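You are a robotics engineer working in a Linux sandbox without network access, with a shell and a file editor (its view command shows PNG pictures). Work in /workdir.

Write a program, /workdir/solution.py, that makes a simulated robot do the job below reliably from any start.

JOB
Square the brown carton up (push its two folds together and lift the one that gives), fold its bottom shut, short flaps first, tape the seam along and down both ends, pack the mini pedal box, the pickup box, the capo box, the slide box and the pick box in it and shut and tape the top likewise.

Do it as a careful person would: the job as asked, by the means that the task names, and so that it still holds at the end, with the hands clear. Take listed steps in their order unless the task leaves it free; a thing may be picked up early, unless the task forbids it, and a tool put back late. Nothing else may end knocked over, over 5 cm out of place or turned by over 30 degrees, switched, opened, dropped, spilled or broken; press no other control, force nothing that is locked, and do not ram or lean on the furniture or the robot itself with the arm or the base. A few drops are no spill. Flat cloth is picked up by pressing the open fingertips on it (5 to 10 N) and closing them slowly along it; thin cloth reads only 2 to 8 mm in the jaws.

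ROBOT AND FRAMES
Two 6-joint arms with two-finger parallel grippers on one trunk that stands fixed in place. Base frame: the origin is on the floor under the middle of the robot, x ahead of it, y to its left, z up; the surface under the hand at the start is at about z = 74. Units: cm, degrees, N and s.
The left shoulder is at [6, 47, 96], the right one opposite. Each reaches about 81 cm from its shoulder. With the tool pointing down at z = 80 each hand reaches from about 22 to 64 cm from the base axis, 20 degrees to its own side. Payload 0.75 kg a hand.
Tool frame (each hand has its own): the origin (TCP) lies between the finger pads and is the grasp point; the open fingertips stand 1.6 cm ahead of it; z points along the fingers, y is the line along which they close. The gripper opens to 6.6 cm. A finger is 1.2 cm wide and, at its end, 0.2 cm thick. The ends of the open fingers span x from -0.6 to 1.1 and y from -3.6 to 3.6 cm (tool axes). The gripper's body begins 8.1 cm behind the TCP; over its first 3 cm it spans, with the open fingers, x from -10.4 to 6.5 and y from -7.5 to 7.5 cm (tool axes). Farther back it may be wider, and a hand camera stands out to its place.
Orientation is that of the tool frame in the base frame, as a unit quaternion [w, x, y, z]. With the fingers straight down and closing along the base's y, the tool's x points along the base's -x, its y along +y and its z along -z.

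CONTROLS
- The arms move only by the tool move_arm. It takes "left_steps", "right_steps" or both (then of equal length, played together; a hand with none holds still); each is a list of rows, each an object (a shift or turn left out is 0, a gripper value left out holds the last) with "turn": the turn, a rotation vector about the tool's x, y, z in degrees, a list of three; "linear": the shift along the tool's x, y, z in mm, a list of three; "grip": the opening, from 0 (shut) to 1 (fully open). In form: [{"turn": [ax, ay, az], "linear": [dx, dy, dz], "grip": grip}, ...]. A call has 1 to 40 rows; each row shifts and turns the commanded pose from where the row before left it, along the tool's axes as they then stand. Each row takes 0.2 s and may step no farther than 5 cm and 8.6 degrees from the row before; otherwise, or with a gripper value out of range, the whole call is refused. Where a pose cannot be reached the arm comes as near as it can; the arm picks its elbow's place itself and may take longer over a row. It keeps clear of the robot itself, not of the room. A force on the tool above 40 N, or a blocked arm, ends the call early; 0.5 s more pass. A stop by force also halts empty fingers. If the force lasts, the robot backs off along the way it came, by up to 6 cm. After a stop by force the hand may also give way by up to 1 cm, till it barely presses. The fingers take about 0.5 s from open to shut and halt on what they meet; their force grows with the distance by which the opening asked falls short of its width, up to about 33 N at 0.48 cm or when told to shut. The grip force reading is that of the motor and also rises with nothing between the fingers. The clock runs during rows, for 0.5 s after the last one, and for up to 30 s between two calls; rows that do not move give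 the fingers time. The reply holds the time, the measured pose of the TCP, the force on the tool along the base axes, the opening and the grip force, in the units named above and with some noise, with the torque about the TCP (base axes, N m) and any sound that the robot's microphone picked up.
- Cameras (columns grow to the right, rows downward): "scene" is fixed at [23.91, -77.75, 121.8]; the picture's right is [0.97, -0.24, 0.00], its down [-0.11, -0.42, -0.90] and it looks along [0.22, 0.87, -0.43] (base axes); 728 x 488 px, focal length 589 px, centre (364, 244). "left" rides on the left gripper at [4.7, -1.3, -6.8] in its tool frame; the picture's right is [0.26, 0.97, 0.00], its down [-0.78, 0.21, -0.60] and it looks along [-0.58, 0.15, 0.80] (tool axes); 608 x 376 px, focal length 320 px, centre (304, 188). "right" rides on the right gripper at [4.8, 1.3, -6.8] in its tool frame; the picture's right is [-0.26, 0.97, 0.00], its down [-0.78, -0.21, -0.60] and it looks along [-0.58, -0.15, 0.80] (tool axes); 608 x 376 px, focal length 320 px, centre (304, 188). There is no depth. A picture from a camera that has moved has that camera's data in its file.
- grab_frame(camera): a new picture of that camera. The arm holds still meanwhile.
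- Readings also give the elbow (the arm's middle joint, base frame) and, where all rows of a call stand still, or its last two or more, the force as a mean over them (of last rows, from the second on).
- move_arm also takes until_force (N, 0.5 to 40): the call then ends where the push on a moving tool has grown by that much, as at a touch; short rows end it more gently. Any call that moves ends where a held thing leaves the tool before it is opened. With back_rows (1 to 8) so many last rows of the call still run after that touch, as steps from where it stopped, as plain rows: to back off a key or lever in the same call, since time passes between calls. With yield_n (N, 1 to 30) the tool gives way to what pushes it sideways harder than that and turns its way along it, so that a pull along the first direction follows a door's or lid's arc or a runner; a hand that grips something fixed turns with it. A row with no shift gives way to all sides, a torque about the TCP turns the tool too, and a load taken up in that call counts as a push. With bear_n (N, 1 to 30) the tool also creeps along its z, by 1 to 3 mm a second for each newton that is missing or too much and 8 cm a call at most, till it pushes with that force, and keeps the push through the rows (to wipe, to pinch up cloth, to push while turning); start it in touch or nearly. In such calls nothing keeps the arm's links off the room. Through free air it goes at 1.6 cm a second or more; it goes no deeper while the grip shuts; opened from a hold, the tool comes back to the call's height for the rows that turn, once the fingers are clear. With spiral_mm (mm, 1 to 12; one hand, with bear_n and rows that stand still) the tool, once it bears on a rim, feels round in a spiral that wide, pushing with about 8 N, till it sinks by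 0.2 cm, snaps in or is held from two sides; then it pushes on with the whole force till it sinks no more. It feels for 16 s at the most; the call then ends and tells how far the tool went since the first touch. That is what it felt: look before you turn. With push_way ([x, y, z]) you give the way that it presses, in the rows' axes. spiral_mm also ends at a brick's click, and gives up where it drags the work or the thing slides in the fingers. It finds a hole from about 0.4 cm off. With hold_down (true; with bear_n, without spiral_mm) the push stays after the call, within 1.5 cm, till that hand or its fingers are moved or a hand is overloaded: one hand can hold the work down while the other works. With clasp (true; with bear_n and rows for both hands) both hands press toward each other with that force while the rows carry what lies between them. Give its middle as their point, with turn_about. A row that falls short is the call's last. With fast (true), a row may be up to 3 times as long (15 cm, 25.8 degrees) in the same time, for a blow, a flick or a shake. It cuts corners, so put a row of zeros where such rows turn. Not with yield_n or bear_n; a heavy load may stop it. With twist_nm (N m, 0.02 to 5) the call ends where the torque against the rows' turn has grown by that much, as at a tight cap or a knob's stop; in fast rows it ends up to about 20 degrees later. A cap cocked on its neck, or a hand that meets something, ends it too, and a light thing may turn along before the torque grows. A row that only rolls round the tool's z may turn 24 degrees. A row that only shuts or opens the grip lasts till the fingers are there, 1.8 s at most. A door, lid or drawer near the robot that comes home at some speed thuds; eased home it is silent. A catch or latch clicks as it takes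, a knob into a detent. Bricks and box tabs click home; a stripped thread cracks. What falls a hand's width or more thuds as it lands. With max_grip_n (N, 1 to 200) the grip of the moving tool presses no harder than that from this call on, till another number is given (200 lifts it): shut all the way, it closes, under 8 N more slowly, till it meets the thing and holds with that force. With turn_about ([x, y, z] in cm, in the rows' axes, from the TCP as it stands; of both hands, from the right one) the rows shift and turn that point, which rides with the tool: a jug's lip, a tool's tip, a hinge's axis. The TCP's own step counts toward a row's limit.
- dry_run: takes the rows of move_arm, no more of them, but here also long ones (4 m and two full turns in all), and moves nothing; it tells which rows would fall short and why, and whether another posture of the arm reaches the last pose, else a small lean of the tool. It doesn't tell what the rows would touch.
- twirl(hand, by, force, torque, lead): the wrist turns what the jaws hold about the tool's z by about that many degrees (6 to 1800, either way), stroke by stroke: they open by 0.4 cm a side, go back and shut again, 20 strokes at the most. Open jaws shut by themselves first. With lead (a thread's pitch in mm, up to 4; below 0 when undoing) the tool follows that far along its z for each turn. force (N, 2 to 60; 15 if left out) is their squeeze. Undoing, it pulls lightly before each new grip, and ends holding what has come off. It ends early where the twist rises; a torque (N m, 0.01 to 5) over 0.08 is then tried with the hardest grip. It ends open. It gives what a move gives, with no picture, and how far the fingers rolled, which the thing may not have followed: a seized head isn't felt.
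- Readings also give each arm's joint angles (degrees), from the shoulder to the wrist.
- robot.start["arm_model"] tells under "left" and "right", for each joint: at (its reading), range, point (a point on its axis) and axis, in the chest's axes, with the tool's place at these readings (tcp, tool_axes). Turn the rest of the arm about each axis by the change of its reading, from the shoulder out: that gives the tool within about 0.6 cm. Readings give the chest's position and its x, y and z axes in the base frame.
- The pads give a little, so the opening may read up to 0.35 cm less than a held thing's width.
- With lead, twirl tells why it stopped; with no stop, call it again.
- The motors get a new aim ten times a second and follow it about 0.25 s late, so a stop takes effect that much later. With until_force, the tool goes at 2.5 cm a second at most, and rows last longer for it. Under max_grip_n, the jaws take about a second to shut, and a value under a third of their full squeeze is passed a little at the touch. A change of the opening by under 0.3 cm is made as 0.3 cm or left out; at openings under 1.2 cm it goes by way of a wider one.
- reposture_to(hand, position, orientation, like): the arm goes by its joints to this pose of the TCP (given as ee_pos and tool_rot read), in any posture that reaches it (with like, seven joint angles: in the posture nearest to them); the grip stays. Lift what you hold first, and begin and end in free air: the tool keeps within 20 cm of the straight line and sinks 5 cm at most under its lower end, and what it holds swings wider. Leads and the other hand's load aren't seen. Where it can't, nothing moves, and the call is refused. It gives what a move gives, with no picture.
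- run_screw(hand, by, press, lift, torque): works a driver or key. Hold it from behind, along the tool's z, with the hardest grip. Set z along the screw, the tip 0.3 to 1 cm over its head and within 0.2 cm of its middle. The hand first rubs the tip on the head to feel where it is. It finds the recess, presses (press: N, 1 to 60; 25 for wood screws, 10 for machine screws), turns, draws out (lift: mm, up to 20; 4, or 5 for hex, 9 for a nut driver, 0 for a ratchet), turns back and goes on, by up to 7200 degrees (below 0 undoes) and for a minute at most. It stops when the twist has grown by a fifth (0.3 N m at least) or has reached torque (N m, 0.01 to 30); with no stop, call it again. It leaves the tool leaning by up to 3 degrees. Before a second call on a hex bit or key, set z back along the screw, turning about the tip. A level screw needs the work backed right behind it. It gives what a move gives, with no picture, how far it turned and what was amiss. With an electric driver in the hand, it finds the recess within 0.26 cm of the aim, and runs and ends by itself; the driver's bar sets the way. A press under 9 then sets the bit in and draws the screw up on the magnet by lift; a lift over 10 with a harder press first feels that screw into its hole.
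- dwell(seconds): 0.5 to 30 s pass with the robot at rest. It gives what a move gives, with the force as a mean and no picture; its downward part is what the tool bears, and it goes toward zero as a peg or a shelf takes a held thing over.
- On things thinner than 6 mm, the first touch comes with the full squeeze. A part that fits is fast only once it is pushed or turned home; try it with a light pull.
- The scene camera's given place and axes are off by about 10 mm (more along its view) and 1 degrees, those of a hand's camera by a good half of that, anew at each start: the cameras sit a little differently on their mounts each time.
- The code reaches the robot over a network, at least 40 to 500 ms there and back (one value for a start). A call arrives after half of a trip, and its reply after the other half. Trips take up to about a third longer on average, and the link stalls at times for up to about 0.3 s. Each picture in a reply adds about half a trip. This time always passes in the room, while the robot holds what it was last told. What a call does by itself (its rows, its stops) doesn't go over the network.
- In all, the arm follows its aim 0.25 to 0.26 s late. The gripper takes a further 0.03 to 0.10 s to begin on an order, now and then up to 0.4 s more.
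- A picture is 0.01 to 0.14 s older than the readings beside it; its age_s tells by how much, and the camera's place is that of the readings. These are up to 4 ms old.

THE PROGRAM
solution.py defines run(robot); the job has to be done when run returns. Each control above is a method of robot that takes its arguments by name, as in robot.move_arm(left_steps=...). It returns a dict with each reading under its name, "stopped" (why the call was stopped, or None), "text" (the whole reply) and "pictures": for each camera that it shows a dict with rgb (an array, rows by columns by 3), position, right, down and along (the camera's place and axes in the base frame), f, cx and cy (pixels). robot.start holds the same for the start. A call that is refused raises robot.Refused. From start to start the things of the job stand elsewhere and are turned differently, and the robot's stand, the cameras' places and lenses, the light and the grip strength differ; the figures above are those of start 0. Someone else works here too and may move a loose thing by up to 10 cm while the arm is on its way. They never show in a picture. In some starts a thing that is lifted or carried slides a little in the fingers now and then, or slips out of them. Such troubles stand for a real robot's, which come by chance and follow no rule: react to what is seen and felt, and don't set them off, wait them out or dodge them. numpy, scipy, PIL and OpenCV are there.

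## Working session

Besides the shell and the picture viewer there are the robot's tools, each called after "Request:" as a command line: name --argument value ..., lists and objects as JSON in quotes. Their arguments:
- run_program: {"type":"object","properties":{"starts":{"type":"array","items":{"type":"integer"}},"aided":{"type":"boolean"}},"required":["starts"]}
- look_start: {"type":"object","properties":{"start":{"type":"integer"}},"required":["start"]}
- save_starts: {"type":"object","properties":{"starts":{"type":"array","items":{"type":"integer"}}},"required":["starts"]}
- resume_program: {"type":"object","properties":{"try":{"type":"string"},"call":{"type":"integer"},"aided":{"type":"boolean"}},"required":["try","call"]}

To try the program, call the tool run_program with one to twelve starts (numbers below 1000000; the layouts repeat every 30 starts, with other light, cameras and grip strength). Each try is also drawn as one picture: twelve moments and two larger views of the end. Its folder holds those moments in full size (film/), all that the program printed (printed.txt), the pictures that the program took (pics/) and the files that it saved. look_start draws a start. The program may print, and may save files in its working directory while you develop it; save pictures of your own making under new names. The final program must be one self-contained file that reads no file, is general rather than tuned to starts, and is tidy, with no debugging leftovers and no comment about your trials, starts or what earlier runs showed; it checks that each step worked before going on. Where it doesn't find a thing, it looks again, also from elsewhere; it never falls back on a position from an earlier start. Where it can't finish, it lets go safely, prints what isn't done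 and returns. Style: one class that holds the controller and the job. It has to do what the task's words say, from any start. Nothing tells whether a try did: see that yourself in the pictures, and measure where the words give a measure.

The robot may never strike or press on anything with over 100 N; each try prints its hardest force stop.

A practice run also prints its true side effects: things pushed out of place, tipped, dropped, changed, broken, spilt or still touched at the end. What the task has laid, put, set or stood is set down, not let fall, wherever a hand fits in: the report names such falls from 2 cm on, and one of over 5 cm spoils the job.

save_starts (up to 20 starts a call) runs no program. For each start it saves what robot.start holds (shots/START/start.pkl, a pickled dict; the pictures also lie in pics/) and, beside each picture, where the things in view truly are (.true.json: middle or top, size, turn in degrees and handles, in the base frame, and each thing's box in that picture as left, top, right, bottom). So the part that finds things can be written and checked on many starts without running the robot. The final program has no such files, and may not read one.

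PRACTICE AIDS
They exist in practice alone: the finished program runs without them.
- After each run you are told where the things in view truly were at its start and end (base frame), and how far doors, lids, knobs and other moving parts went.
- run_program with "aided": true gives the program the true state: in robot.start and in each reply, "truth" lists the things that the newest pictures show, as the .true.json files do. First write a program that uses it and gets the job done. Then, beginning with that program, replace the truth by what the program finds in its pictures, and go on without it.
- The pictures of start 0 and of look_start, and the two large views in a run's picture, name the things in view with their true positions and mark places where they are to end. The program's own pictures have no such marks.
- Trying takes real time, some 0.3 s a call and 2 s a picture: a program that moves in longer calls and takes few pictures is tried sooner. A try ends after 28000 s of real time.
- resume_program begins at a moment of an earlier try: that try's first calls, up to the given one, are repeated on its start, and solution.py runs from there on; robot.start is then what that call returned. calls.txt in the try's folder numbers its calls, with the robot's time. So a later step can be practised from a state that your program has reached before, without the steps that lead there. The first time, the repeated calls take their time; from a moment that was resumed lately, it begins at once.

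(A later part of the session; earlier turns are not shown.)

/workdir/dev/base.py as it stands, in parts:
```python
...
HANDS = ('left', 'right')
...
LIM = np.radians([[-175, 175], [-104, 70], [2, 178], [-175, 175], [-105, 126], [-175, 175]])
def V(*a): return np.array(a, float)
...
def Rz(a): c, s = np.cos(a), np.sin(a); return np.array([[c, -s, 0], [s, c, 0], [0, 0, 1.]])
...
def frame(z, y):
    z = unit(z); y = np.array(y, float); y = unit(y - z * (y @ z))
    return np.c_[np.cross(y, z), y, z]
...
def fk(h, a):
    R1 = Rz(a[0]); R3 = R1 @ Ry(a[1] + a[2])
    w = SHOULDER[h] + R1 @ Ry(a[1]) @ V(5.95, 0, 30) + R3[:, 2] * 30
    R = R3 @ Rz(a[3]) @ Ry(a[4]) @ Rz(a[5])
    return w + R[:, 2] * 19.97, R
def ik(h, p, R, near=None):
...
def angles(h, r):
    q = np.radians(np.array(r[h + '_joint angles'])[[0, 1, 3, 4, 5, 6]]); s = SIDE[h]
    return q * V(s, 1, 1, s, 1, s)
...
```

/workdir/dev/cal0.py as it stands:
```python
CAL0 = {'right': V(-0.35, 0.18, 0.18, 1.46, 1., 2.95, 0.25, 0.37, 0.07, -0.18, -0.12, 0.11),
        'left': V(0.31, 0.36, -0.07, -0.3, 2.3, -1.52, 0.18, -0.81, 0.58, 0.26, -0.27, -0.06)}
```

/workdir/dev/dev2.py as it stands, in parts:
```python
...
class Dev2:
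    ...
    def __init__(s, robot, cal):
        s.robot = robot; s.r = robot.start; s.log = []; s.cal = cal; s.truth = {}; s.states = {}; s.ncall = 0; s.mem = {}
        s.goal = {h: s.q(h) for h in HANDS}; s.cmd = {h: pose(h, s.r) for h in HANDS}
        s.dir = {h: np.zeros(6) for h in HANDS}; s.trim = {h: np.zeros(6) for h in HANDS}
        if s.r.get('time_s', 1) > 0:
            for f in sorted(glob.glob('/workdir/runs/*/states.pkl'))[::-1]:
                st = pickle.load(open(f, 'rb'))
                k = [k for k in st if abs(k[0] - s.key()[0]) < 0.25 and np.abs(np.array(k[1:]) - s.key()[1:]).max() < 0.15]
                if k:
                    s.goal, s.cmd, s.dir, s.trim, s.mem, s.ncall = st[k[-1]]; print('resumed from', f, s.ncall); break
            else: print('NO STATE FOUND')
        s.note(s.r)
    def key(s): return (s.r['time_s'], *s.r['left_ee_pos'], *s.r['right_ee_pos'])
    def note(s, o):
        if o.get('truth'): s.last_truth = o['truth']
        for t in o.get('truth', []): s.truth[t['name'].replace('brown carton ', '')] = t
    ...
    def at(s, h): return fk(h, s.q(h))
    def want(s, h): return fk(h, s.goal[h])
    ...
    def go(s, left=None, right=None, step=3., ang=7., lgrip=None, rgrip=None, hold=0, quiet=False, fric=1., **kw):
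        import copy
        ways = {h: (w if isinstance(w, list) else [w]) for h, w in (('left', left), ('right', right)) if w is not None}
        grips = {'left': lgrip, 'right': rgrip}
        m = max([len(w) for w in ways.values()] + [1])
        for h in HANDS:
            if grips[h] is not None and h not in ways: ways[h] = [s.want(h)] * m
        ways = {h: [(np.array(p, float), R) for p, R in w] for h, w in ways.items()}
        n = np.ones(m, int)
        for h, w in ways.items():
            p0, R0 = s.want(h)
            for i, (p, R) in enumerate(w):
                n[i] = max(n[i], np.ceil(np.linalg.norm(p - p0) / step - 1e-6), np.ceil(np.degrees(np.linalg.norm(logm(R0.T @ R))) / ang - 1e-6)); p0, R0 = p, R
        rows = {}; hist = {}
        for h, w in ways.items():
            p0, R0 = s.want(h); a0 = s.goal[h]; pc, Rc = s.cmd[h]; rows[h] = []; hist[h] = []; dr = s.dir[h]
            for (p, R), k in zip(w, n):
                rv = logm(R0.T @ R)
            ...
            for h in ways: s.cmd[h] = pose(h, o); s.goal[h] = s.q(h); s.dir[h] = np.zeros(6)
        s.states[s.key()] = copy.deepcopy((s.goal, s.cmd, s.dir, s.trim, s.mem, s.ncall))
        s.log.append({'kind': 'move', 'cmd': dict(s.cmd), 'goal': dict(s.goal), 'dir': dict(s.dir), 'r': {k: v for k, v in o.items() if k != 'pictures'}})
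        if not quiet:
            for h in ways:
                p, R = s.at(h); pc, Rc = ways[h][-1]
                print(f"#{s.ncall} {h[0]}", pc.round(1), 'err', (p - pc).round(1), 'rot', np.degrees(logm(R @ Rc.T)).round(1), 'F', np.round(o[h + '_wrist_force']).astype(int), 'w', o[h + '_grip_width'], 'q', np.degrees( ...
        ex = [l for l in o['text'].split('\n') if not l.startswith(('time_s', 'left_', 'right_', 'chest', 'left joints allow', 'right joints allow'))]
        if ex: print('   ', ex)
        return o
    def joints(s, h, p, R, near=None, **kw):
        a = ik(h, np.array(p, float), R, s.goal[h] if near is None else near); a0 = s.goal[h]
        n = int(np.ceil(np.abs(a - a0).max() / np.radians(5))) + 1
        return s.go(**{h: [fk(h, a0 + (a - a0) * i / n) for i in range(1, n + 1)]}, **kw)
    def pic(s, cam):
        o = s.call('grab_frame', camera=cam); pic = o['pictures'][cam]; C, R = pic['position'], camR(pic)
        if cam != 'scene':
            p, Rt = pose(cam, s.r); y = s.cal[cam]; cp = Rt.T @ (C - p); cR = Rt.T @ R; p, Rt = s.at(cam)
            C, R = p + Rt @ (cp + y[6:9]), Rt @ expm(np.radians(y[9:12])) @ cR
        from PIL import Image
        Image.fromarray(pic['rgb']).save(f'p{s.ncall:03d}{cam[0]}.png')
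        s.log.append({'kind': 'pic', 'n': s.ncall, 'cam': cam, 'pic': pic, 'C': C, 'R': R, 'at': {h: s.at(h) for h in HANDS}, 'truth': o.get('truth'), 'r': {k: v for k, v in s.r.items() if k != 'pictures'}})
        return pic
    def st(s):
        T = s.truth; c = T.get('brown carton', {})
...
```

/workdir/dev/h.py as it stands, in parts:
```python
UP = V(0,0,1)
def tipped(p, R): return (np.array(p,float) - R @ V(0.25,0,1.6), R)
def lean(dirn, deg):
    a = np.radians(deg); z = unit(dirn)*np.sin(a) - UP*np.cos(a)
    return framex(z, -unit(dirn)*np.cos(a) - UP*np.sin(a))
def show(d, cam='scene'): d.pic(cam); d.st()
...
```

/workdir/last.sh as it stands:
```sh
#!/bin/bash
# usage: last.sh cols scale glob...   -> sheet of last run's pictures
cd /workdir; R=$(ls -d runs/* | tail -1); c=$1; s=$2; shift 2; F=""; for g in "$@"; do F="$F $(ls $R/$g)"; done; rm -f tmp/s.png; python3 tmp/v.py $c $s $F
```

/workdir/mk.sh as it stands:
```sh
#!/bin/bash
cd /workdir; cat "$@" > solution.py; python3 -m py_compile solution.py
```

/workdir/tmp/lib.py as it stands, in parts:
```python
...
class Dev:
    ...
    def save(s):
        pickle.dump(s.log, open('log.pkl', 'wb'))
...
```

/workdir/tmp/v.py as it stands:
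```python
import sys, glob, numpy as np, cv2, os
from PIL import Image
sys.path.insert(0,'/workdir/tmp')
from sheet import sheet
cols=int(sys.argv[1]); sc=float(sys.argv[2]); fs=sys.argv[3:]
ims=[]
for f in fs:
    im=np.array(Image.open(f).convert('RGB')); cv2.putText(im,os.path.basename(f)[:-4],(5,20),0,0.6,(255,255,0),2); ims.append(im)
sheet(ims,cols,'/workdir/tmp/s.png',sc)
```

```bash
cd /workdir; python3 - <<'EOF'
s=open('dev/dev2.py').read()
s=s.replace("        if ex: print('   ', ex)\n        return o\n    def joints","        if ex: print('   ', ex)\n        if 'out of reach' in o['text']: raise RuntimeError('fell short')\n        return o\n    def jgo(s, left=None, right=None, flip={}, **kw):\n        W = {h: w for h, w in (('left', left), ('right', right)) if w is not None}; A = {}\n        for h, (p, R) in W.items():\n            a = ik(h, np.array(p, float), R)\n            if a is None: raise RuntimeError('unreachable ' + h)\n            b = a + V(0, 0, 0, np.pi, -2 * a[4], np.pi); b[[3, 5]] = (b[[3, 5]] + np.pi) % (2 * np.pi) - np.pi\n            ok = [x for x in (a, b) if (x > LIM[:, 0]).all() and (x < LIM[:, 1]).all()]\n            A[h] = (b if flip[h] else a) if h in flip else min(ok, key=lambda x: np.abs(x - s.goal[h]).sum())\n        n = int(max(np.abs(A[h] - s.goal[h]).max() for h in A) / np.radians(5)) + 2\n        return s.go(**{h: [fk(h, s.goal[h] + (A[h] - s.goal[h]) * i / n) for i in range(1, n + 1)] for h in A}, **kw)\n    def rel(s, dl=None, dr=None, **kw):\n        return s.go(**{h: (s.want(h)[0] + x, s.want(h)[1]) for h, x in (('left', dl), ('right', dr)) if x is not None}, **kw)\n    def joints")
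s=s.replace("        s.note(s.r)\n    def key","        else:\n            for h in HANDS:\n                a = angles(h, s.r); m = np.array(s.r[h + '_tool_rot']); s.cmd[h] = (s.cmd[h][0], np.diag([-1., 1, -1]))\n        s.note(s.r)\n    def key")
open('dev/dev2.py','w').write(s)
EOF
python3 - <<'EOF'
import pickle,numpy as np
for s in range(0,30,3):
    r=pickle.load(open(f'/workdir/shots/{s}/start.pkl','rb')); print(r['left_ee_pos'],r['left_tool_rot'],r['right_ee_pos'],r['right_tool_rot'])
EOF
cat > dev/e10.py <<'EOF'
def cradle(O, u, v, th, lam, g=6.6, press=0.):
    t, l = np.radians(th), np.radians(lam)
    K = O + u*(11 + (16.1-press)*np.cos(t)) + UP*(0.45 + (16.1-press)*np.sin(t))
    z = -u*np.sin(l) - UP*np.cos(l); y = -u*np.cos(l) + UP*np.sin(l)
    if lam < 90 - th: tip = K + z*min(g*np.tan(l), 0.7 + th*0.08)
    else: tip = K - g*np.sin(l)/np.sin(t)*(u*np.cos(t) + UP*np.sin(t))
    return tipped(tip + y*g/2, frame(z, y))
def exp(d):
    G = Rz(np.radians(-98)); u, v = G[:,0], G[:,1]; O = V(43.8,-6.6,74) - v*2
    RL = lean(u, 35); p, R = cradle(O, u, v, 2, 15)
    d.go(left=tipped(O-u*12.5+UP*8, RL), right=(p+u*1+UP*8, R), lgrip=0.7, rgrip=1)
    d.go(left=tipped(O-u*12+UP*0.4, RL), right=(p+u*.8, R), step=1.5); show(d)
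    d.go(left=tipped(O-u*11.2+UP*0.4, RL), right=cradle(O,u,v,2,15,press=.6), step=.5); show(d)
    lam = lambda th: np.interp(th, [2,30,60,90,135], [15,22,40,42,24])
    def to(a0, a1, press=.6, **k): d.go(right=[cradle(O,u,v,b,lam(b),press=press) for b in np.linspace(a0,a1,int(abs(a1-a0)/4)+2)[1:]], step=1.5, **k); show(d)
    to(2,20); to(20,50); to(50,76)
    d.rel(dl=-u*6+UP*7); d.rel(dl=-u*10+UP*10); show(d)
    to(76,110); to(110,138); to(138,80,press=-1)
    d.rel(dr=u*3+UP*8); show(d)
EOF
./mk.sh dev/base.py dev/cal0.py dev/dev2.py dev/h.py dev/e10.py
```

```text
[35.4, 22.25, 102.29] [-0.004, 0.0, 1.0, 0.003] [33.81, -10.33, 98.92] [-0.004, -0.001, 1.0, -0.004]
[39.24, 25.3, 100.13] [-0.004, 0.0, 1.0, 0.003] [33.66, -11.02, 99.57] [-0.003, 0.0, 1.0, -0.004]
[32.36, 14.36, 101.51] [-0.004, 0.001, 1.0, 0.005] [33.49, -11.52, 105.14] [-0.004, 0.0, 1.0, -0.005]
[36.52, 20.38, 101.55] [-0.004, 0.0, 1.0, 0.004] [32.16, -14.88, 102.56] [-0.003, -0.001, 1.0, -0.004]
[34.13, 9.37, 98.59] [-0.003, 0.0, 1.0, 0.005] [34.64, -23.49, 106.46] [-0.004, -0.001, 1.0, -0.004]
[38.72, 32.86, 105.28] [-0.004, 0.001, 1.0, 0.003] [35.34, -1.88, 100.14] [-0.004, -0.001, 1.0, -0.007]
[39.27, 60.94, 93.73] [-0.017, -0.001, 1.0, -0.006] [33.44, -30.64, 105.61] [-0.004, -0.001, 1.0, -0.003]
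[38.32, 27.67, 104.15] [-0.004, 0.0, 1.0, 0.003] [35.19, -3.97, 102.72] [-0.003, 0.0, 1.0, -0.006]
[36.05, 36.42, 105.01] [-0.004, 0.001, 1.0, 0.001] [28.72, -3.12, 95.03] [-0.004, 0.0, 1.0, -0.005]
[35.41, 22.34, 101.17] [-0.003, 0.0, 1.0, 0.005] [32.63, -13.71, 101.27] [-0.004, -0.001, 1.0, -0.005]
```

Request:
run_program --starts '[0]' --aided true

```text
start 0: the program ran to its end; ended at 31 s after 22 calls; force stops 1, the hardest at 40 N; side effects: none; picture: runs/014_start0/film.png
truly, at the start (base frame, cm): brown carton middle [43.8, -6.6, 74.2], turned -98.0 degrees; mini pedal box middle [48.1, 26.8, 76.6], turned -7.0 degrees; brown carton inside top [39.4, -6.0, 82.3], turned -98.0 degrees; pickup box middle [62.0, 25.0, 76.0], turned -7.0 degrees; capo box middle [44.0, 18.0, 75.6], turned -9.0 degrees; slide box middle [54.7, 16.7, 76.0], turned -9.0 degrees; pick box middle [64.4, 15.5, 75.4], turned -6.0 degrees; brown carton front bottom flap middle [34.8, -5.3, 74.2], turned to 0.0 degrees (shut 90.0, open 0.0); brown carton left bottom flap middle [35.6, -2.4, 74.8], turned to 0.0 degrees (shut 90.0, open 0.0); brown carton back bottom flap middle [32.5, -21.2, 75.1], turned to 0.0 degrees (shut 90.0, open 0.0); brown carton left wall middle [44.2, -3.7, 74.8], turned to 2.0 degrees (shut 90.0, open 0.0); brown carton back wall middle [41.5, -22.5, 75.1], turned to 178.0 degrees (shut 90.0, open 0.0); brown carton right bottom flap middle [32.4, -24.2, 74.5], turned to -0.0 degrees (shut 90.0, open 0.0); brown carton right wall middle [41.1, -25.5, 74.5], turned to 2.0 degrees (shut 90.0, open 0.0); brown carton left top flap middle [52.9, -4.9, 74.8], turned to 0.0 degrees (shut 90.0, open 0.0); brown carton front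 top flap middle [52.9, -8.0, 74.2], turned to 0.0 degrees (shut 90.0, open 0.0)
truly, at the end (base frame, cm): brown carton middle [46.0, -4.4, 74.2], turned -98.0 degrees; mini pedal box middle [48.1, 26.8, 76.6], turned -7.0 degrees; brown carton inside top [41.6, -3.7, 82.4], turned -98.0 degrees; pickup box middle [62.0, 25.0, 76.0], turned -7.0 degrees; capo box middle [44.0, 18.0, 75.6], turned -9.0 degrees; slide box middle [54.7, 16.7, 76.0], turned -9.0 degrees; pick box middle [64.4, 15.5, 75.4], turned -6.0 degrees; blue order tray middle [54.7, 21.3, 74.6], turned -97.0 degrees; brown carton back wall middle [43.7, -20.2, 75.1], turned to 178.0 degrees (shut 90.0, open 0.0); brown carton back bottom flap middle [34.7, -18.9, 75.1], turned to 0.3 degrees (shut 90.0, open 0.0); brown carton right wall middle [43.3, -23.2, 74.5], turned to 2.0 degrees (shut 90.0, open 0.0); brown carton right bottom flap middle [34.7, -21.9, 74.5], turned to -0.0 degrees (shut 90.0, open 0.0); brown carton back top flap middle [52.8, -21.5, 75.1], turned to 0.3 degrees (shut 90.0, open 0.0); brown carton right top flap middle [52.0, -24.4, 74.5], turned to -0.0 degrees (shut 90.0, open 0.0); brown carton front bottom flap middle [37.0, -3.1, 74.2], turned to 0.0 degrees (shut 90.0, open 0.0); red tape gun middle [43.3, -41.7, 76.9], turned -13.0 degrees
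truly, parts that move: brown carton front bottom flap turns from 90 (shut) to 0 (open) degrees: 0 at the start, 0 to 0 on the way, 0 at the end; brown carton left bottom flap turns from 90 (shut) to 0 (open) degrees: 0 at the start, 0 to 0 on the way, 0 at the end; brown carton back bottom flap turns from 90 (shut) to 0 (open) degrees: 0 at the start, 0 to 0.3 on the way, 0.3 at the end; brown carton left wall turns from 90 (shut) to 0 (open) degrees: 2 at the start, 2 to 2.1 on the way, 2 at the end; brown carton back wall turns from 90 (shut) to 0 (open) degrees: 178 at the start, 178 to 178 on the way, 178 at the end; brown carton right bottom flap turns from 90 (shut) to 0 (open) degrees: -0 at the start, -0 to -0 on the way, -0 at the end; brown carton right wall turns from 90 (shut) to 0 (open) degrees: 2 at the start, 2 to 2.1 on the way, 2 at the end; brown carton left top flap turns from 90 (shut) to 0 (open) degrees: 0 at the start, 0 to 0 on the way, 0 at the end
-0.0, 0.0, 0.0] top [0.0, -0.0, 0.0, 0.0]
STOPPED stopped in row 8 (right hand): the force on the tool passed its limit at 40 N (the readings are from after the stop); the commanded pose is now the measured one
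#8 r [ 39.8 -22.8  85.8] err [ 1.2 -5.  -1. ] rot [-5.5 -0.5 -1.1] F [ 3 -1  0] w 6.59 q [ 17  14 120  41  38 -10]
    ['stops so far: 1, the hardest at 40 N', 'stopped in row 8 (right hand): the force on the tool passed its limit at 40 N (the readings are from after the stop); the commanded pose is now the measured one']
   carton [46.0, -4.1, 76.2] yaw -98.0 tilt 11 walls [2.1, 178.0, 2.1] bot [0.0, -0.0, 0.0, 0.0] top [0.0, -0.0, 0.0, 0.0]
#10 r [ 40.4 -18.5  88.5] err [-0.1  0.1 -0. ] rot [0.  0.1 0.1] F [-7 -6  2] w 6.59 q [ 26  15 116  58  39 -14]
    ['stops so far: 1, the hardest at 40 N']
   carton [46.0, -4.4, 74.2] yaw -98.0 tilt 0 walls [2.0, 178.0, 2.0] bot [0.0, -0.0, 0.0, 0.3] top [0.0, -0.0, 0.0, 0.0]
#12 l [44.3 11.4 82.9] err [ 1.7  2.3 -0.1] rot [ 0.8 -0.8  1.1] F [11 -7 -6] w 4.61 q [-29  36  90 -43  47  98]
    ['stops so far: 1, the hardest at 40 N']
#13 l [45.7 21.3 92.9] err [1.5 2.3 0.3] rot [ 0.7 -1.   0.7] F [ 0 -1 -7] w 4.61 q [-16  21  92 -37  63  99]
    ['stops so far: 1, the hardest at 40 N']
   carton [46.0, -4.4, 74.2] yaw -98.0 tilt 0 walls [2.0, 178.0, 2.0] bot [0.0, -0.0, 0.0, 0.3] top [0.0, -0.0, 0.0, 0.3]
#15 r [ 41.3 -11.5  88.5] err [-0.1  0.1 -0.1] rot [ 0.2  0.1 -0.1] F [-9 -7  0] w 6.59 q [ 36  22 102  39  38  13]
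    ['stops so far: 1, the hardest at 40 N']
   carton [46.0, -4.4, 74.2] yaw -98.0 tilt 0 walls [2.0, 178.0, 2.0] bot [0.0, -0.0, 0.0, 0.3] top [0.0, -0.0, -0.0, 0.3]
#17 r [42.1 -6.5 84.9] err [ 0.   0.1 -0.2] rot [-0.2  0.1 -0.2] F [-10 -10   2] w 6.59 q [43 34 85 20 43 35]
    ['stops so far: 1, the hardest at 40 N']
   carton [46.0, -4.4, 74.2] yaw -98.0 tilt 0 walls [2.0, 178.0, 2.0] bot [0.0, -0.0, 0.0, 0.3] top [0.0, -0.0, -0.0, 0.3]
#19 r [ 40.4 -18.   90.3] err [-0.1  0.2 -0.4] rot [-0.3  0.1  0.3] F [10  6 -4] w 6.59 q [ 27  14 115  55  40 -10]
    ['stops so far: 1, the hardest at 40 N']
   carton [46.0, -4.4, 74.2] yaw -98.0 tilt 0 walls [2.0, 178.0, 2.0] bot [0.0, -0.0, 0.0, 0.3] top [0.0, -0.0, -0.0, 0.3]
#21 r [ 40.  -21.   98.3] err [-0.1  0.1 -0.1] rot [0.  0.6 0.2] F [ 2  2 -7] w 6.59 q [ 22   3 111  45  52   2]
    ['stops so far: 1, the hardest at 40 N']
   carton [46.0, -4.4, 74.2] yaw -98.0 tilt 0 walls [2.0, 178.0, 2.0] bot [0.0, -0.0, 0.0, 0.3] top [0.0, -0.0, -0.0, 0.3]
```

```bash
cd /workdir; head -12 runs/014_start0/printed.txt; ./last.sh 2 0.9 'p003s.png' 'p005s.png' 'p007s.png' 'p009s.png'
```

```text
#1 l [43.7  6.8 83.5] err [-0.   0.1 -0.1] rot [ 0.6  0.5 -0.2] F [-11   7   3] w 4.61 q [-37  38  83 -42  47  89]
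#1 r [ 38.6 -31.2  84.6] err [0.1 0.2 0.4] rot [0.1 0.3 0.1] F [2 0 5] w 6.59 q [ 19  11 121  18  42  10]
#2 l [43.6  6.3 75.9] err [-0.   0.1 -0.1] rot [ 0.3  0.2 -0.3] F [-9  7  5] w 4.61 q [-37  48  83 -48  40  98]
#2 r [ 38.6 -31.   76.6] err [-0.   0.2  0.5] rot [0.4 0.2 0.1] F [ 2 -1  5] w 6.59 q [ 19  23 123  27  29  -1]
   carton [43.8, -6.6, 74.2] yaw -98.0 tilt 0 walls [2.0, 178.0, 2.0] bot [0.0, -0.0, 0.0, 0.0] top [0.0, None, 0.0, 0.0]
#4 l [43.5  5.5 75.9] err [ 0.2  0.3 -0.1] rot [ 0.4 -0.1  0.1] F [-10  11   6] w 4.61 q [-38  48  82 -47  40  96]
#4 r [ 38.8 -29.6  76.6] err [ 0.1 -0.3  0.4] rot [-0.1  0.2 -0.3] F [-9 -9  5] w 6.59 q [ 21  24 122  26  29   2]
   carton [44.0, -6.3, 74.2] yaw -98.0 tilt 0 walls [2.0, 178.0, 2.0] bot [0.0, -0.0, 0.0, 0.0] top [0.0, None, 0.0, 0.0]
#6 r [ 39.  -28.4  80.2] err [-0.1 -1.1 -0.2] rot [-1.   1.   0.5] F [ -3 -14  -9] w 6.61 q [ 20  19 122  29  34   0]
   carton [44.3, -5.9, 75.0] yaw -99.0 tilt 4 walls [2.0, 178.0, 2.0] bot [0.0, -0.0, 0.0, 0.0] top [0.0, -0.0, 0.0, 0.0]
STOPPED stopped in row 8 (right hand): the force on the tool passed its limit at 40 N (the readings are from after the stop); the commanded pose is now the measured one
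#8 r [ 39.8 -22.8  85.8] err [ 1.2 -5.  -1. ] rot [-5.5 -0.5 -1.1] F [ 3 -1  0] w 6.59 q [ 17  14 120  41  38 -10]
```

View /workdir/tmp/s.png

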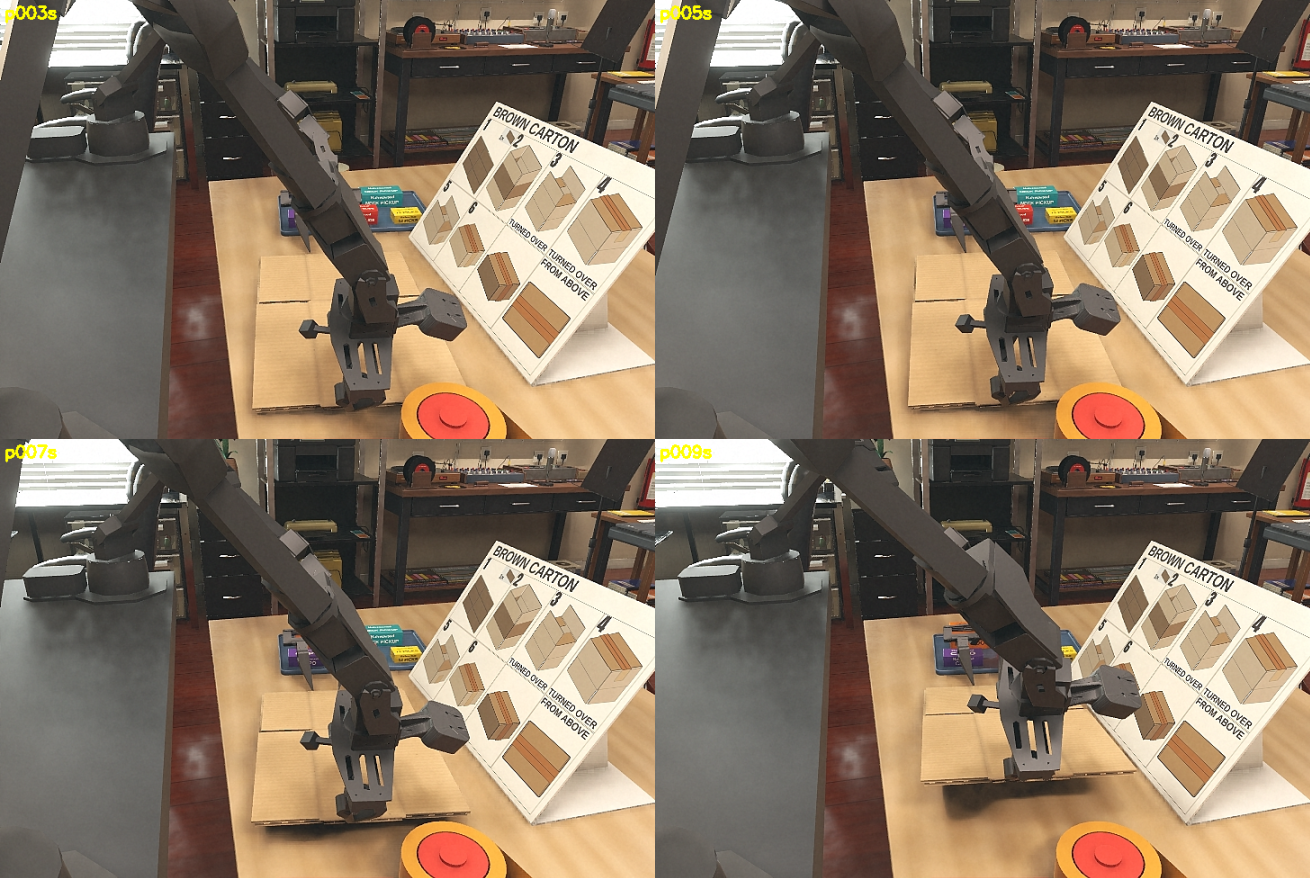

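```bash
cd /workdir; head -14 runs/007_start0/printed.txt | cut -c1-170; ls runs/007_start0/*.png | head -20 | xargs -n1 basename | tr '\n' ' '; python3 - <<'EOF'
from PIL import Image
import numpy as np,glob
fs=sorted(glob.glob('/workdir/runs/007_start0/p*[lr].png'))[:2]
Image.fromarray(np.hstack([np.array(Image.open(f)) for f in fs])).save('/workdir/tmp/s.png')
EOF
```

```text
#1 l [45.7  7.  83.5] err [ 0.1 -0.1  0. ] rot [ 0.2 -0.1 -0.3] F [-12   8   3] w 4.61 q [-35  41  78 -40  49  89]
#1 r [ 39.8 -35.1  85.6] err [-0.   0.3  0.1] rot [ 0.7 -0.1  0.2] F [0 0 3] w 4.61 q [  9  10 122  27  44 -96]
#2 l [45.6  6.5 76. ] err [ 0.2 -0.1  0. ] rot [-0.2 -0.1 -0.4] F [-10   8   5] w 4.61 q [-36  50  77 -46  43  96]
#2 r [ 39.8 -35.1  76. ] err [0.2 0.4 0.5] rot [ 0.7 -0.6  0.5] F [-5  0 12] w 4.56 q [   9   24  124   40   30 -112]
   carton [43.8, -6.6, 74.2] yaw -98.0 tilt 0 walls [2.0, 178.0, 2.0] bot [0.0, -0.0, 0.0, 0.0] top [0.0, -0.0, 0.0, 0.0]
#5 l [45.5  5.2 76. ] err [0.4 0.2 0. ] rot [-0.2 -0.4 -0. ] F [-12  12   7] w 4.62 q [-36  51  75 -45  43  94]
#5 r [ 40.  -33.5  76. ] err [ 0.3 -0.   0.1] rot [ 0.9 -0.6 -0.4] F [-9 -9  6] w 4.61 q [  11   25  123   40   29 -110]
   carton [44.1, -6.2, 74.2] yaw -99.0 tilt 0 walls [2.0, 178.0, 2.0] bot [0.0, -0.0, 0.0, 0.0] top [0.0, -0.0, 0.0, 0.0]
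#7 r [ 40.  -33.3  78.3] err [-0.2 -0.1 -0.2] rot [0.2 0.5 0.4] F [ 6 -3 -8] w 4.61 q [  10   22  124   43   33 -113]
   carton [44.2, -6.1, 74.8] yaw -98.0 tilt 3 walls [2.0, 178.0, 2.0] bot [0.0, -0.0, 0.0, 0.0] top [0.0, -0.0, 0.0, 0.0]
#9 r [ 40.2 -32.3  82.2] err [-0.  -0.6 -0.2] rot [-0.   0.1  0.4] F [ 3 -9 -5] w 4.61 q [   8   17  124   46   40 -116]
   carton [44.7, -5.8, 75.9] yaw -98.0 tilt 9 walls [2.0, 178.0, 2.0] bot [0.0, -0.0, 0.0, 0.0] top [0.0, -0.0, 0.0, 0.0]
#11 r [ 40.7 -28.4  87.5] err [ 0.4 -0.4  0.4] rot [ 0.3 -1.   0.2] F [-4 -4 -4] w 4.61 q [  10   12  122   55   46 -117]
   carton [44.8, -6.0, 74.6] yaw -98.0 tilt 2 walls [45.6, 134.4, 45.6] bot [0.0, -0.0, 0.0, 0.0] top [0.0, -0.0, 0.0, 0.0]
film.png p003r.png p004l.png p006s.png p008s.png p010s.png p012s.png p014s.png p016s.png p017r.png p018l.png p020s.png p022s.png 
```

View /workdir/tmp/s.png

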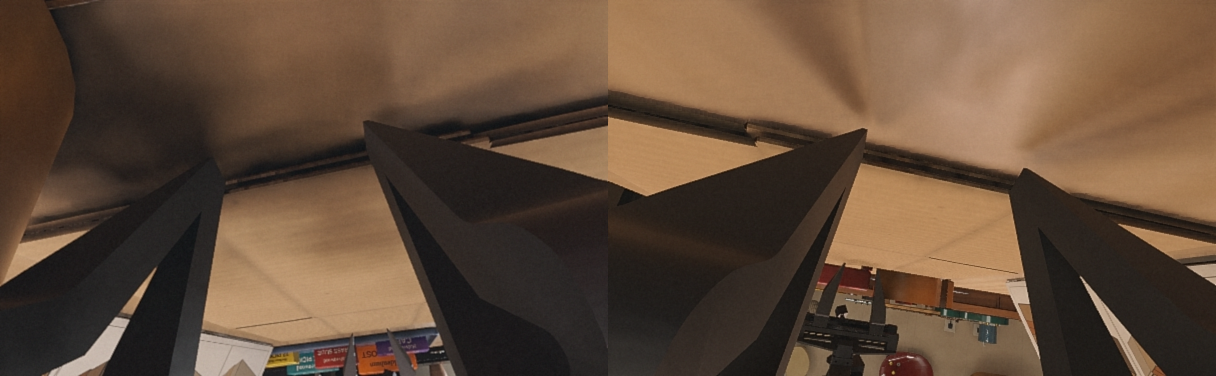

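```bash
cd /workdir; cat > dev/e11.py <<'EOF'
def exp(d):
    def walls(): d.pic('scene'); T = d.truth; return T['brown carton']['tilt'], T['right wall']['now']
    def test(name, leanL, flipL, hR, lam):
        d.pic('scene'); c = d.truth['brown carton']; G = Rz(np.radians(c['yaw'])); u, v = G[:,0], G[:,1]; O = V(*c['centre'][:2], 74) - v*1
        RL = lean(u, leanL)
        if flipL: RL = RL @ Rz(np.pi)
        low = RL @ V(-.35 if flipL else .85, 0, 1.6); fr = RL @ V(.85 if flipL else -.35, 0, 1.6)
        L = lambda s, z: (O + u*(s - fr@u) + UP*(z - low[2]), RL)
        l = np.radians(lam); RR = frame(-u*np.sin(l) - UP*np.cos(l), -u*np.cos(l) + UP*np.sin(l))
        Rr = lambda s, z: (O + u*s + UP*z - RR @ V(.25, -3.3, 1.6), RR)
        d.jgo(left=L(-12, 8), right=Rr(27.8, 8), lgrip=.7, rgrip=1, quiet=True)
        d.go(left=L(-12, -.2), right=Rr(27.8, hR-.3), step=1.5, quiet=True)
        d.go(left=L(-11.0, -.2), right=Rr(26.6, hR-.3), step=.5, quiet=True)
        tip = lambda: d.at('right')[0] + d.at('right')[1] @ V(.25, -3.3, 1.6) - O
        print(name, 'tip z', tip()[2].round(2), 'left z', (d.at('left')[0] + low - O)[2].round(2))
        for k, s in enumerate((26.4, 26, 25.5, 25, 24.5, 24, 23.5)):
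            d.go(right=Rr(s, 3 + k*.3), step=.6, quiet=True)
            e = [(d.at(h)[0] - d.want(h)[0]) @ u for h in HANDS]; w = walls()
            print('  ', s, np.round(e, 1), 'F', [round(np.array(d.r[h + '_wrist_force']) @ u) for h in HANDS], w)
            if w[1] > 4: break
        d.go(right=Rr(27.5, .8), step=1, quiet=True); print('   after', walls())
        d.rel(dl=UP*8 - u*2, dr=UP*8, quiet=True)
    test('A', 17, True, 0.9, 15)
    test('B', 17, True, 0.0, 15)
EOF
./mk.sh dev/base.py dev/cal0.py dev/dev2.py dev/h.py dev/e11.py
```

```text
(no output)
```

Request:
run_program --starts '[0]' --aided true

```text
start 0: the program ran to its end; ended at 39 s after 42 calls; force stops 0; side effects: none; picture: runs/015_start0/film.png
truly, at the start (base frame, cm): brown carton middle [43.8, -6.6, 74.2], turned -98.0 degrees; mini pedal box middle [48.1, 26.8, 76.6], turned -7.0 degrees; brown carton inside top [39.4, -6.0, 82.3], turned -98.0 degrees; pickup box middle [62.0, 25.0, 76.0], turned -7.0 degrees; capo box middle [44.0, 18.0, 75.6], turned -9.0 degrees; slide box middle [54.7, 16.7, 76.0], turned -9.0 degrees; pick box middle [64.4, 15.5, 75.4], turned -6.0 degrees; brown carton front bottom flap middle [34.8, -5.3, 74.2], turned to 0.0 degrees (shut 90.0, open 0.0); brown carton left bottom flap middle [35.6, -2.4, 74.8], turned to 0.0 degrees (shut 90.0, open 0.0); brown carton back bottom flap middle [32.5, -21.2, 75.1], turned to 0.0 degrees (shut 90.0, open 0.0); brown carton left wall middle [44.2, -3.7, 74.8], turned to 2.0 degrees (shut 90.0, open 0.0); brown carton back wall middle [41.5, -22.5, 75.1], turned to 178.0 degrees (shut 90.0, open 0.0); brown carton right bottom flap middle [32.4, -24.2, 74.5], turned to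 -0.0 degrees (shut 90.0, open 0.0); brown carton right wall middle [41.1, -25.5, 74.5], turned to 2.0 degrees (shut 90.0, open 0.0); brown carton left top flap middle [52.9, -4.9, 74.8], turned to 0.0 degrees (shut 90.0, open 0.0); brown carton front top flap middle [52.9, -8.0, 74.2], turned to 0.0 degrees (shut 90.0, open 0.0)
truly, at the end (base frame, cm): brown carton middle [43.8, -6.3, 74.2], turned -98.0 degrees; mini pedal box middle [48.1, 26.8, 76.6], turned -7.0 degrees; brown carton inside top [39.4, -5.7, 82.3], turned -98.0 degrees; pickup box middle [62.0, 25.0, 76.0], turned -7.0 degrees; capo box middle [44.0, 18.0, 75.6], turned -9.0 degrees; slide box middle [54.7, 16.7, 76.0], turned -9.0 degrees; pick box middle [64.4, 15.5, 75.4], turned -6.0 degrees; brown carton right wall middle [41.0, -25.1, 74.5], turned to 2.0 degrees (shut 90.0, open 0.0); brown carton back wall middle [41.5, -22.1, 75.1], turned to 178.0 degrees (shut 90.0, open 0.0); brown carton left wall middle [44.2, -3.3, 74.8], turned to 2.0 degrees (shut 90.0, open 0.0); red tape gun middle [43.3, -41.7, 76.9], turned -13.0 degrees; brown carton right bottom flap middle [32.4, -23.9, 74.4], turned to -0.1 degrees (shut 90.0, open 0.0); brown carton left bottom flap middle [35.6, -2.1, 74.8], turned to 0.0 degrees (shut 90.0, open 0.0); brown carton back bottom flap middle [32.4, -20.8, 75.1], turned to 0.1 degrees (shut 90.0, open 0.0); brown carton back top flap middle [50.5, -23.5, 75.1], turned to 0.1 degrees (shut 90.0, open 0.0); brown carton left top flap middle [52.9, -4.6, 74.8], turned to 0.0 degrees (shut 90.0, open 0.0)
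truly, parts that move: brown carton front bottom flap turns from 90 (shut) to 0 (open) degrees: 0 at the start, 0 to 0 on the way, 0 at the end; brown carton left bottom flap turns from 90 (shut) to 0 (open) degrees: 0 at the start, 0 to 0 on the way, 0 at the end; brown carton back bottom flap turns from 90 (shut) to 0 (open) degrees: 0 at the start, 0 to 0.1 on the way, 0.1 at the end; brown carton left wall turns from 90 (shut) to 0 (open) degrees: 2 at the start, 2 to 2 on the way, 2 at the end; brown carton back wall turns from 90 (shut) to 0 (open) degrees: 178 at the start, 178 to 178 on the way, 178 at the end; brown carton right bottom flap turns from 90 (shut) to 0 (open) degrees: -0 at the start, -0.1 to -0 on the way, -0.1 at the end; brown carton right wall turns from 90 (shut) to 0 (open) degrees: 2 at the start, 2 to 2 on the way, 2 at the end; brown carton left top flap turns from 90 (shut) to 0 (open) degrees: 0 at the start, 0 to 0 on the way, 0 at the end
A tip z 0.92 left z -0.23
   26.4 [-0.2 -0.1] F [-9, 0] (0, 2.0)
   26 [-0.2 -0.2] F [-8, 0] (0, 2.0)
   25.5 [-0.2 -0.1] F [-8, 2] (0, 2.0)
   25 [-0.2 -0.1] F [-8, 1] (0, 2.0)
   24.5 [-0.2 -0.1] F [-6, 1] (0, 2.0)
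   24 [-0.2  0. ] F [-6, 1] (0, 2.0)
   23.5 [-0.2 -0. ] F [-6, 1] (0, 2.0)
   after (0, 2.0)
B tip z -0.02 left z -0.22
   26.4 [-0.3 -0. ] F [-9, 2] (5, 2.0)
   26 [-0.3  0.3] F [-9, 5] (5, 2.0)
   25.5 [-0.3  0.8] F [-8, 9] (5, 2.0)
   25 [-0.4  1.1] F [-10, 14] (6, 2.0)
   24.5 [-0.6  1.4] F [-10, 16] (6, 2.0)
   24 [-0.8  1.6] F [-11, 20] (6, 2.0)
   23.5 [-0.9  2. ] F [-12, 22] (7, 2.0)
   after (0, 2.0)
```

```bash
cd /workdir; cat > dev/e11.py <<'EOF'
def exp(d):
    def walls(): d.pic('scene'); T = d.truth; return T['brown carton']['tilt'], T['right wall']['now']
    def test(name, leanL, flipL, hR, lam, yL=False, hL=-.2):
        d.pic('scene'); c = d.truth['brown carton']; G = Rz(np.radians(c['yaw'])); u, v = G[:,0], G[:,1]; O = V(*c['centre'][:2], 74) - v*1
        RL = lean(u, leanL)
        if flipL: RL = RL @ Rz(np.pi)
        low = RL @ V(-.35 if flipL else .85, 0, 1.6); fr = RL @ V(.85 if flipL else -.35, 0, 1.6)
        if yL:
            l = np.radians(leanL); RL = frame(u*np.sin(l) - UP*np.cos(l), -u*np.cos(l) - UP*np.sin(l)); low = fr = RL @ V(.25, 3.3, 1.6)
        L = lambda s, z: (O + u*(s - fr@u) + UP*(z - low[2]), RL)
        l = np.radians(lam); RR = frame(-u*np.sin(l) - UP*np.cos(l), -u*np.cos(l) + UP*np.sin(l))
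        Rr = lambda s, z: (O + u*s + UP*z - RR @ V(.25, -3.3, 1.6), RR)
        tip = lambda: (d.at('right')[0] + d.at('right')[1] @ V(.25, -3.3, 1.6) - O)[2]
        lz = lambda: (d.at('left')[0] + d.at('left')[1] @ RL.T @ low - O)[2]
        d.jgo(left=L(-12, 8), right=Rr(27.8, 8), lgrip=1 if yL else .7, rgrip=1, quiet=True)
        d.go(left=L(-12, .5), right=Rr(27.8, .5), step=1.5, quiet=True)
        for z in (-.5, -1, -1.5): 
            d.go(left=L(-12, z), right=Rr(27.8, z), step=.5, quiet=True); print(z, round(lz(), 2), round(tip(), 2), [d.r[h + '_wrist_force'][2] for h in HANDS])
        z0, z1 = lz(), tip()
        d.go(left=L(-12, z0 + hL), right=Rr(27.8, z1 + hR), step=.5, quiet=True)
        d.go(left=L(-11.0, z0 + hL), right=Rr(26.6, z1 + hR), step=.5, quiet=True)
        print(name, 'tip z', (tip() - z1).round(2), 'left z', (lz() - z0).round(2))
        for k, s in enumerate((26, 25, 24, 23.5)):
            d.go(right=Rr(s, 3 + k*.3), step=.6, quiet=True)
            e = [(d.at(h)[0] - d.want(h)[0]) @ u for h in HANDS]; w = walls()
            print('  ', s, np.round(e, 1), 'F', [round(np.array(d.r[h + '_wrist_force']) @ u) for h in HANDS], w)
            if w[1] > 4: break
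        d.go(right=Rr(27.5, .8), step=1, quiet=True); print('   after', walls())
        d.rel(dl=UP*8 - u*2, dr=UP*8, quiet=True)
    test('A', 17, True, 0.9, 15)
    test('C', 25, False, 0.9, 15, yL=True)
EOF
./mk.sh dev/base.py dev/cal0.py dev/dev2.py dev/h.py dev/e11.py
```

```text
(no output)
```

Request:
run_program --starts '[0]' --aided true

```text
start 0: the program ran to its end; ended at 44 s after 38 calls; force stops 0; side effects: none; picture: runs/016_start0/film.png
truly, at the start (base frame, cm): brown carton middle [43.8, -6.6, 74.2], turned -98.0 degrees; mini pedal box middle [48.1, 26.8, 76.6], turned -7.0 degrees; brown carton inside top [39.4, -6.0, 82.3], turned -98.0 degrees; pickup box middle [62.0, 25.0, 76.0], turned -7.0 degrees; capo box middle [44.0, 18.0, 75.6], turned -9.0 degrees; slide box middle [54.7, 16.7, 76.0], turned -9.0 degrees; pick box middle [64.4, 15.5, 75.4], turned -6.0 degrees; brown carton front bottom flap middle [34.8, -5.3, 74.2], turned to 0.0 degrees (shut 90.0, open 0.0); brown carton left bottom flap middle [35.6, -2.4, 74.8], turned to 0.0 degrees (shut 90.0, open 0.0); brown carton back bottom flap middle [32.5, -21.2, 75.1], turned to 0.0 degrees (shut 90.0, open 0.0); brown carton left wall middle [44.2, -3.7, 74.8], turned to 2.0 degrees (shut 90.0, open 0.0); brown carton back wall middle [41.5, -22.5, 75.1], turned to 178.0 degrees (shut 90.0, open 0.0); brown carton right bottom flap middle [32.4, -24.2, 74.5], turned to -0.0 degrees (shut 90.0, open 0.0); brown carton right wall middle [41.1, -25.5, 74.5], turned to 2.0 degrees (shut 90.0, open 0.0); brown carton left top flap middle [52.9, -4.9, 74.8], turned to 0.0 degrees (shut 90.0, open 0.0); brown carton front top flap middle [52.9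, -8.0, 74.2], turned to 0.0 degrees (shut 90.0, open 0.0)
truly, at the end (base frame, cm): brown carton middle [43.9, -6.2, 74.2], turned -99.0 degrees; mini pedal box middle [48.1, 26.8, 76.6], turned -7.0 degrees; brown carton inside top [39.5, -5.5, 82.3], turned -99.0 degrees; pickup box middle [62.0, 25.0, 76.0], turned -7.0 degrees; capo box middle [44.0, 18.0, 75.6], turned -9.0 degrees; slide box middle [54.7, 16.7, 76.0], turned -9.0 degrees; pick box middle [64.4, 15.5, 75.4], turned -6.0 degrees; brown carton left wall middle [44.4, -3.2, 74.8], turned to 2.0 degrees (shut 90.0, open 0.0); brown carton right wall middle [41.1, -25.0, 74.5], turned to 2.0 degrees (shut 90.0, open 0.0); brown carton back wall middle [41.6, -22.0, 75.1], turned to 178.0 degrees (shut 90.0, open 0.0); brown carton left bottom flap middle [35.7, -1.9, 74.8], turned to 0.0 degrees (shut 90.0, open 0.0); brown carton left top flap middle [53.0, -4.5, 74.8], turned to 0.0 degrees (shut 90.0, open 0.0); red tape gun middle [43.3, -41.7, 76.9], turned -13.0 degrees; brown carton right bottom flap middle [32.5, -23.7, 74.5], turned to -0.0 degrees (shut 90.0, open 0.0); brown carton back bottom flap middle [32.5, -20.6, 75.1], turned to 0.0 degrees (shut 90.0, open 0.0); brown carton front bottom flap middle [34.9, -4.8, 74.2], turned to 0.0 degrees (shut 90.0, open 0.0)
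truly, parts that move: brown carton front bottom flap turns from 90 (shut) to 0 (open) degrees: 0 at the start, 0 to 0 on the way, 0 at the end; brown carton left bottom flap turns from 90 (shut) to 0 (open) degrees: 0 at the start, 0 to 0 on the way, 0 at the end; brown carton back bottom flap turns from 90 (shut) to 0 (open) degrees: 0 at the start, 0 to 0 on the way, 0 at the end; brown carton left wall turns from 90 (shut) to 0 (open) degrees: 2 at the start, 2 to 2 on the way, 2 at the end; brown carton back wall turns from 90 (shut) to 0 (open) degrees: 178 at the start, 178 to 178 on the way, 178 at the end; brown carton right bottom flap turns from 90 (shut) to 0 (open) degrees: -0 at the start, -0 to -0 on the way, -0 at the end; brown carton right wall turns from 90 (shut) to 0 (open) degrees: 2 at the start, 2 to 2 on the way, 2 at the end; brown carton left top flap turns from 90 (shut) to 0 (open) degrees: 0 at the start, 0 to 0 on the way, 0 at the end
-0.5 -0.24 -0.12 [9.4, 6.3]
-1 -0.25 -0.15 [16.2, 21.1]
-1.5 -0.25 -0.18 [22.3, 34.4]
A tip z 1.24 left z 0.02
   26 [-0.4 -0.1] F [-10, 0] (0, 2.0)
   25 [-0.3 -0.1] F [-8, 3] (0, 2.0)
   24 [-0.3 -0.1] F [-8, 6] (0, 2.0)
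   23.5 [-0.3 -0.2] F [-8, 1] (0, 2.0)
   after (0, 2.0)
-0.5 -0.12 -0.12 [11.9, 9.1]
-1 -0.16 -0.15 [18.9, 20.9]
-1.5 -0.16 -0.18 [21.0, 33.4]
C tip z 1.26 left z 0.03
   26 [-0.3 -0.1] F [-11, 1] (0, 2.0)
   25 [-0.3 -0.2] F [-9, 3] (0, 2.0)
   24 [-0.3 -0.2] F [-9, 6] (0, 2.0)
   23.5 [-0.3 -0.2] F [-8, 2] (0, 2.0)
   after (0, 2.0)
```

```bash
cd /workdir; cat > dev/e11.py <<'EOF'
def exp(d):
    def walls(): d.pic('scene'); T = d.truth; return T['brown carton']['tilt'], T['right wall']['now']
    d.pic('scene'); c = d.truth['brown carton']; G = Rz(np.radians(c['yaw'])); u, v = G[:,0], G[:,1]; O = V(*c['centre'][:2], 74) - v*1
    def L(s, z, ln):
        RL = lean(u, ln) @ Rz(np.pi); low = RL @ V(-.35, 0, 1.6); fr = RL @ V(.85, 0, 1.6)
        return O + u*(s - fr@u) + UP*(z - low[2]), RL
    def Rr(s, z, ln):
        R = lean(-u, ln); return O + u*s + UP*z - R @ V(-.55, 0, 1.2), R
    d.jgo(left=L(-12, 8, 12), right=Rr(27.8, 8, 15), lgrip=.7, rgrip=.7, quiet=True)
    d.go(left=L(-12, -.3, 12), right=Rr(27.8, .6, 15), step=1.5, quiet=True)
    d.go(left=L(-11, -.3, 12), right=Rr(26.5, .6, 15), step=.5); d.pic('right'); d.pic('left')
    for s, z, lr, ll in ((26.2, 2.5, 15, 12), (25.5, 2.5, 15, 12), (24.7, 2.5, 15, 12), (24, 2.5, 15, 12), (24, 2.5, 22, 12), (24, 2.5, 30, 12), (24, 2.5, 8, 12), (24, 2.5, 15, 20), (24, 2.5, 22, 20), (24, 6, 15, 20), (23.5, 9, 15, 20)):
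        d.go(right=Rr(s, z, lr), left=L(-11, -.3, ll), step=.6, ang=3, quiet=True)
        e = [(d.at(h)[0] - d.want(h)[0]) @ u for h in HANDS]; w = walls()
        print('  ', s, z, lr, ll, np.round(e, 1), 'F', [round(np.array(d.r[h + '_wrist_force']) @ u) for h in HANDS], w)
        if w[1] > 4: break
EOF
./mk.sh dev/base.py dev/cal0.py dev/dev2.py dev/h.py dev/e11.py
```

```text
(no output)
```

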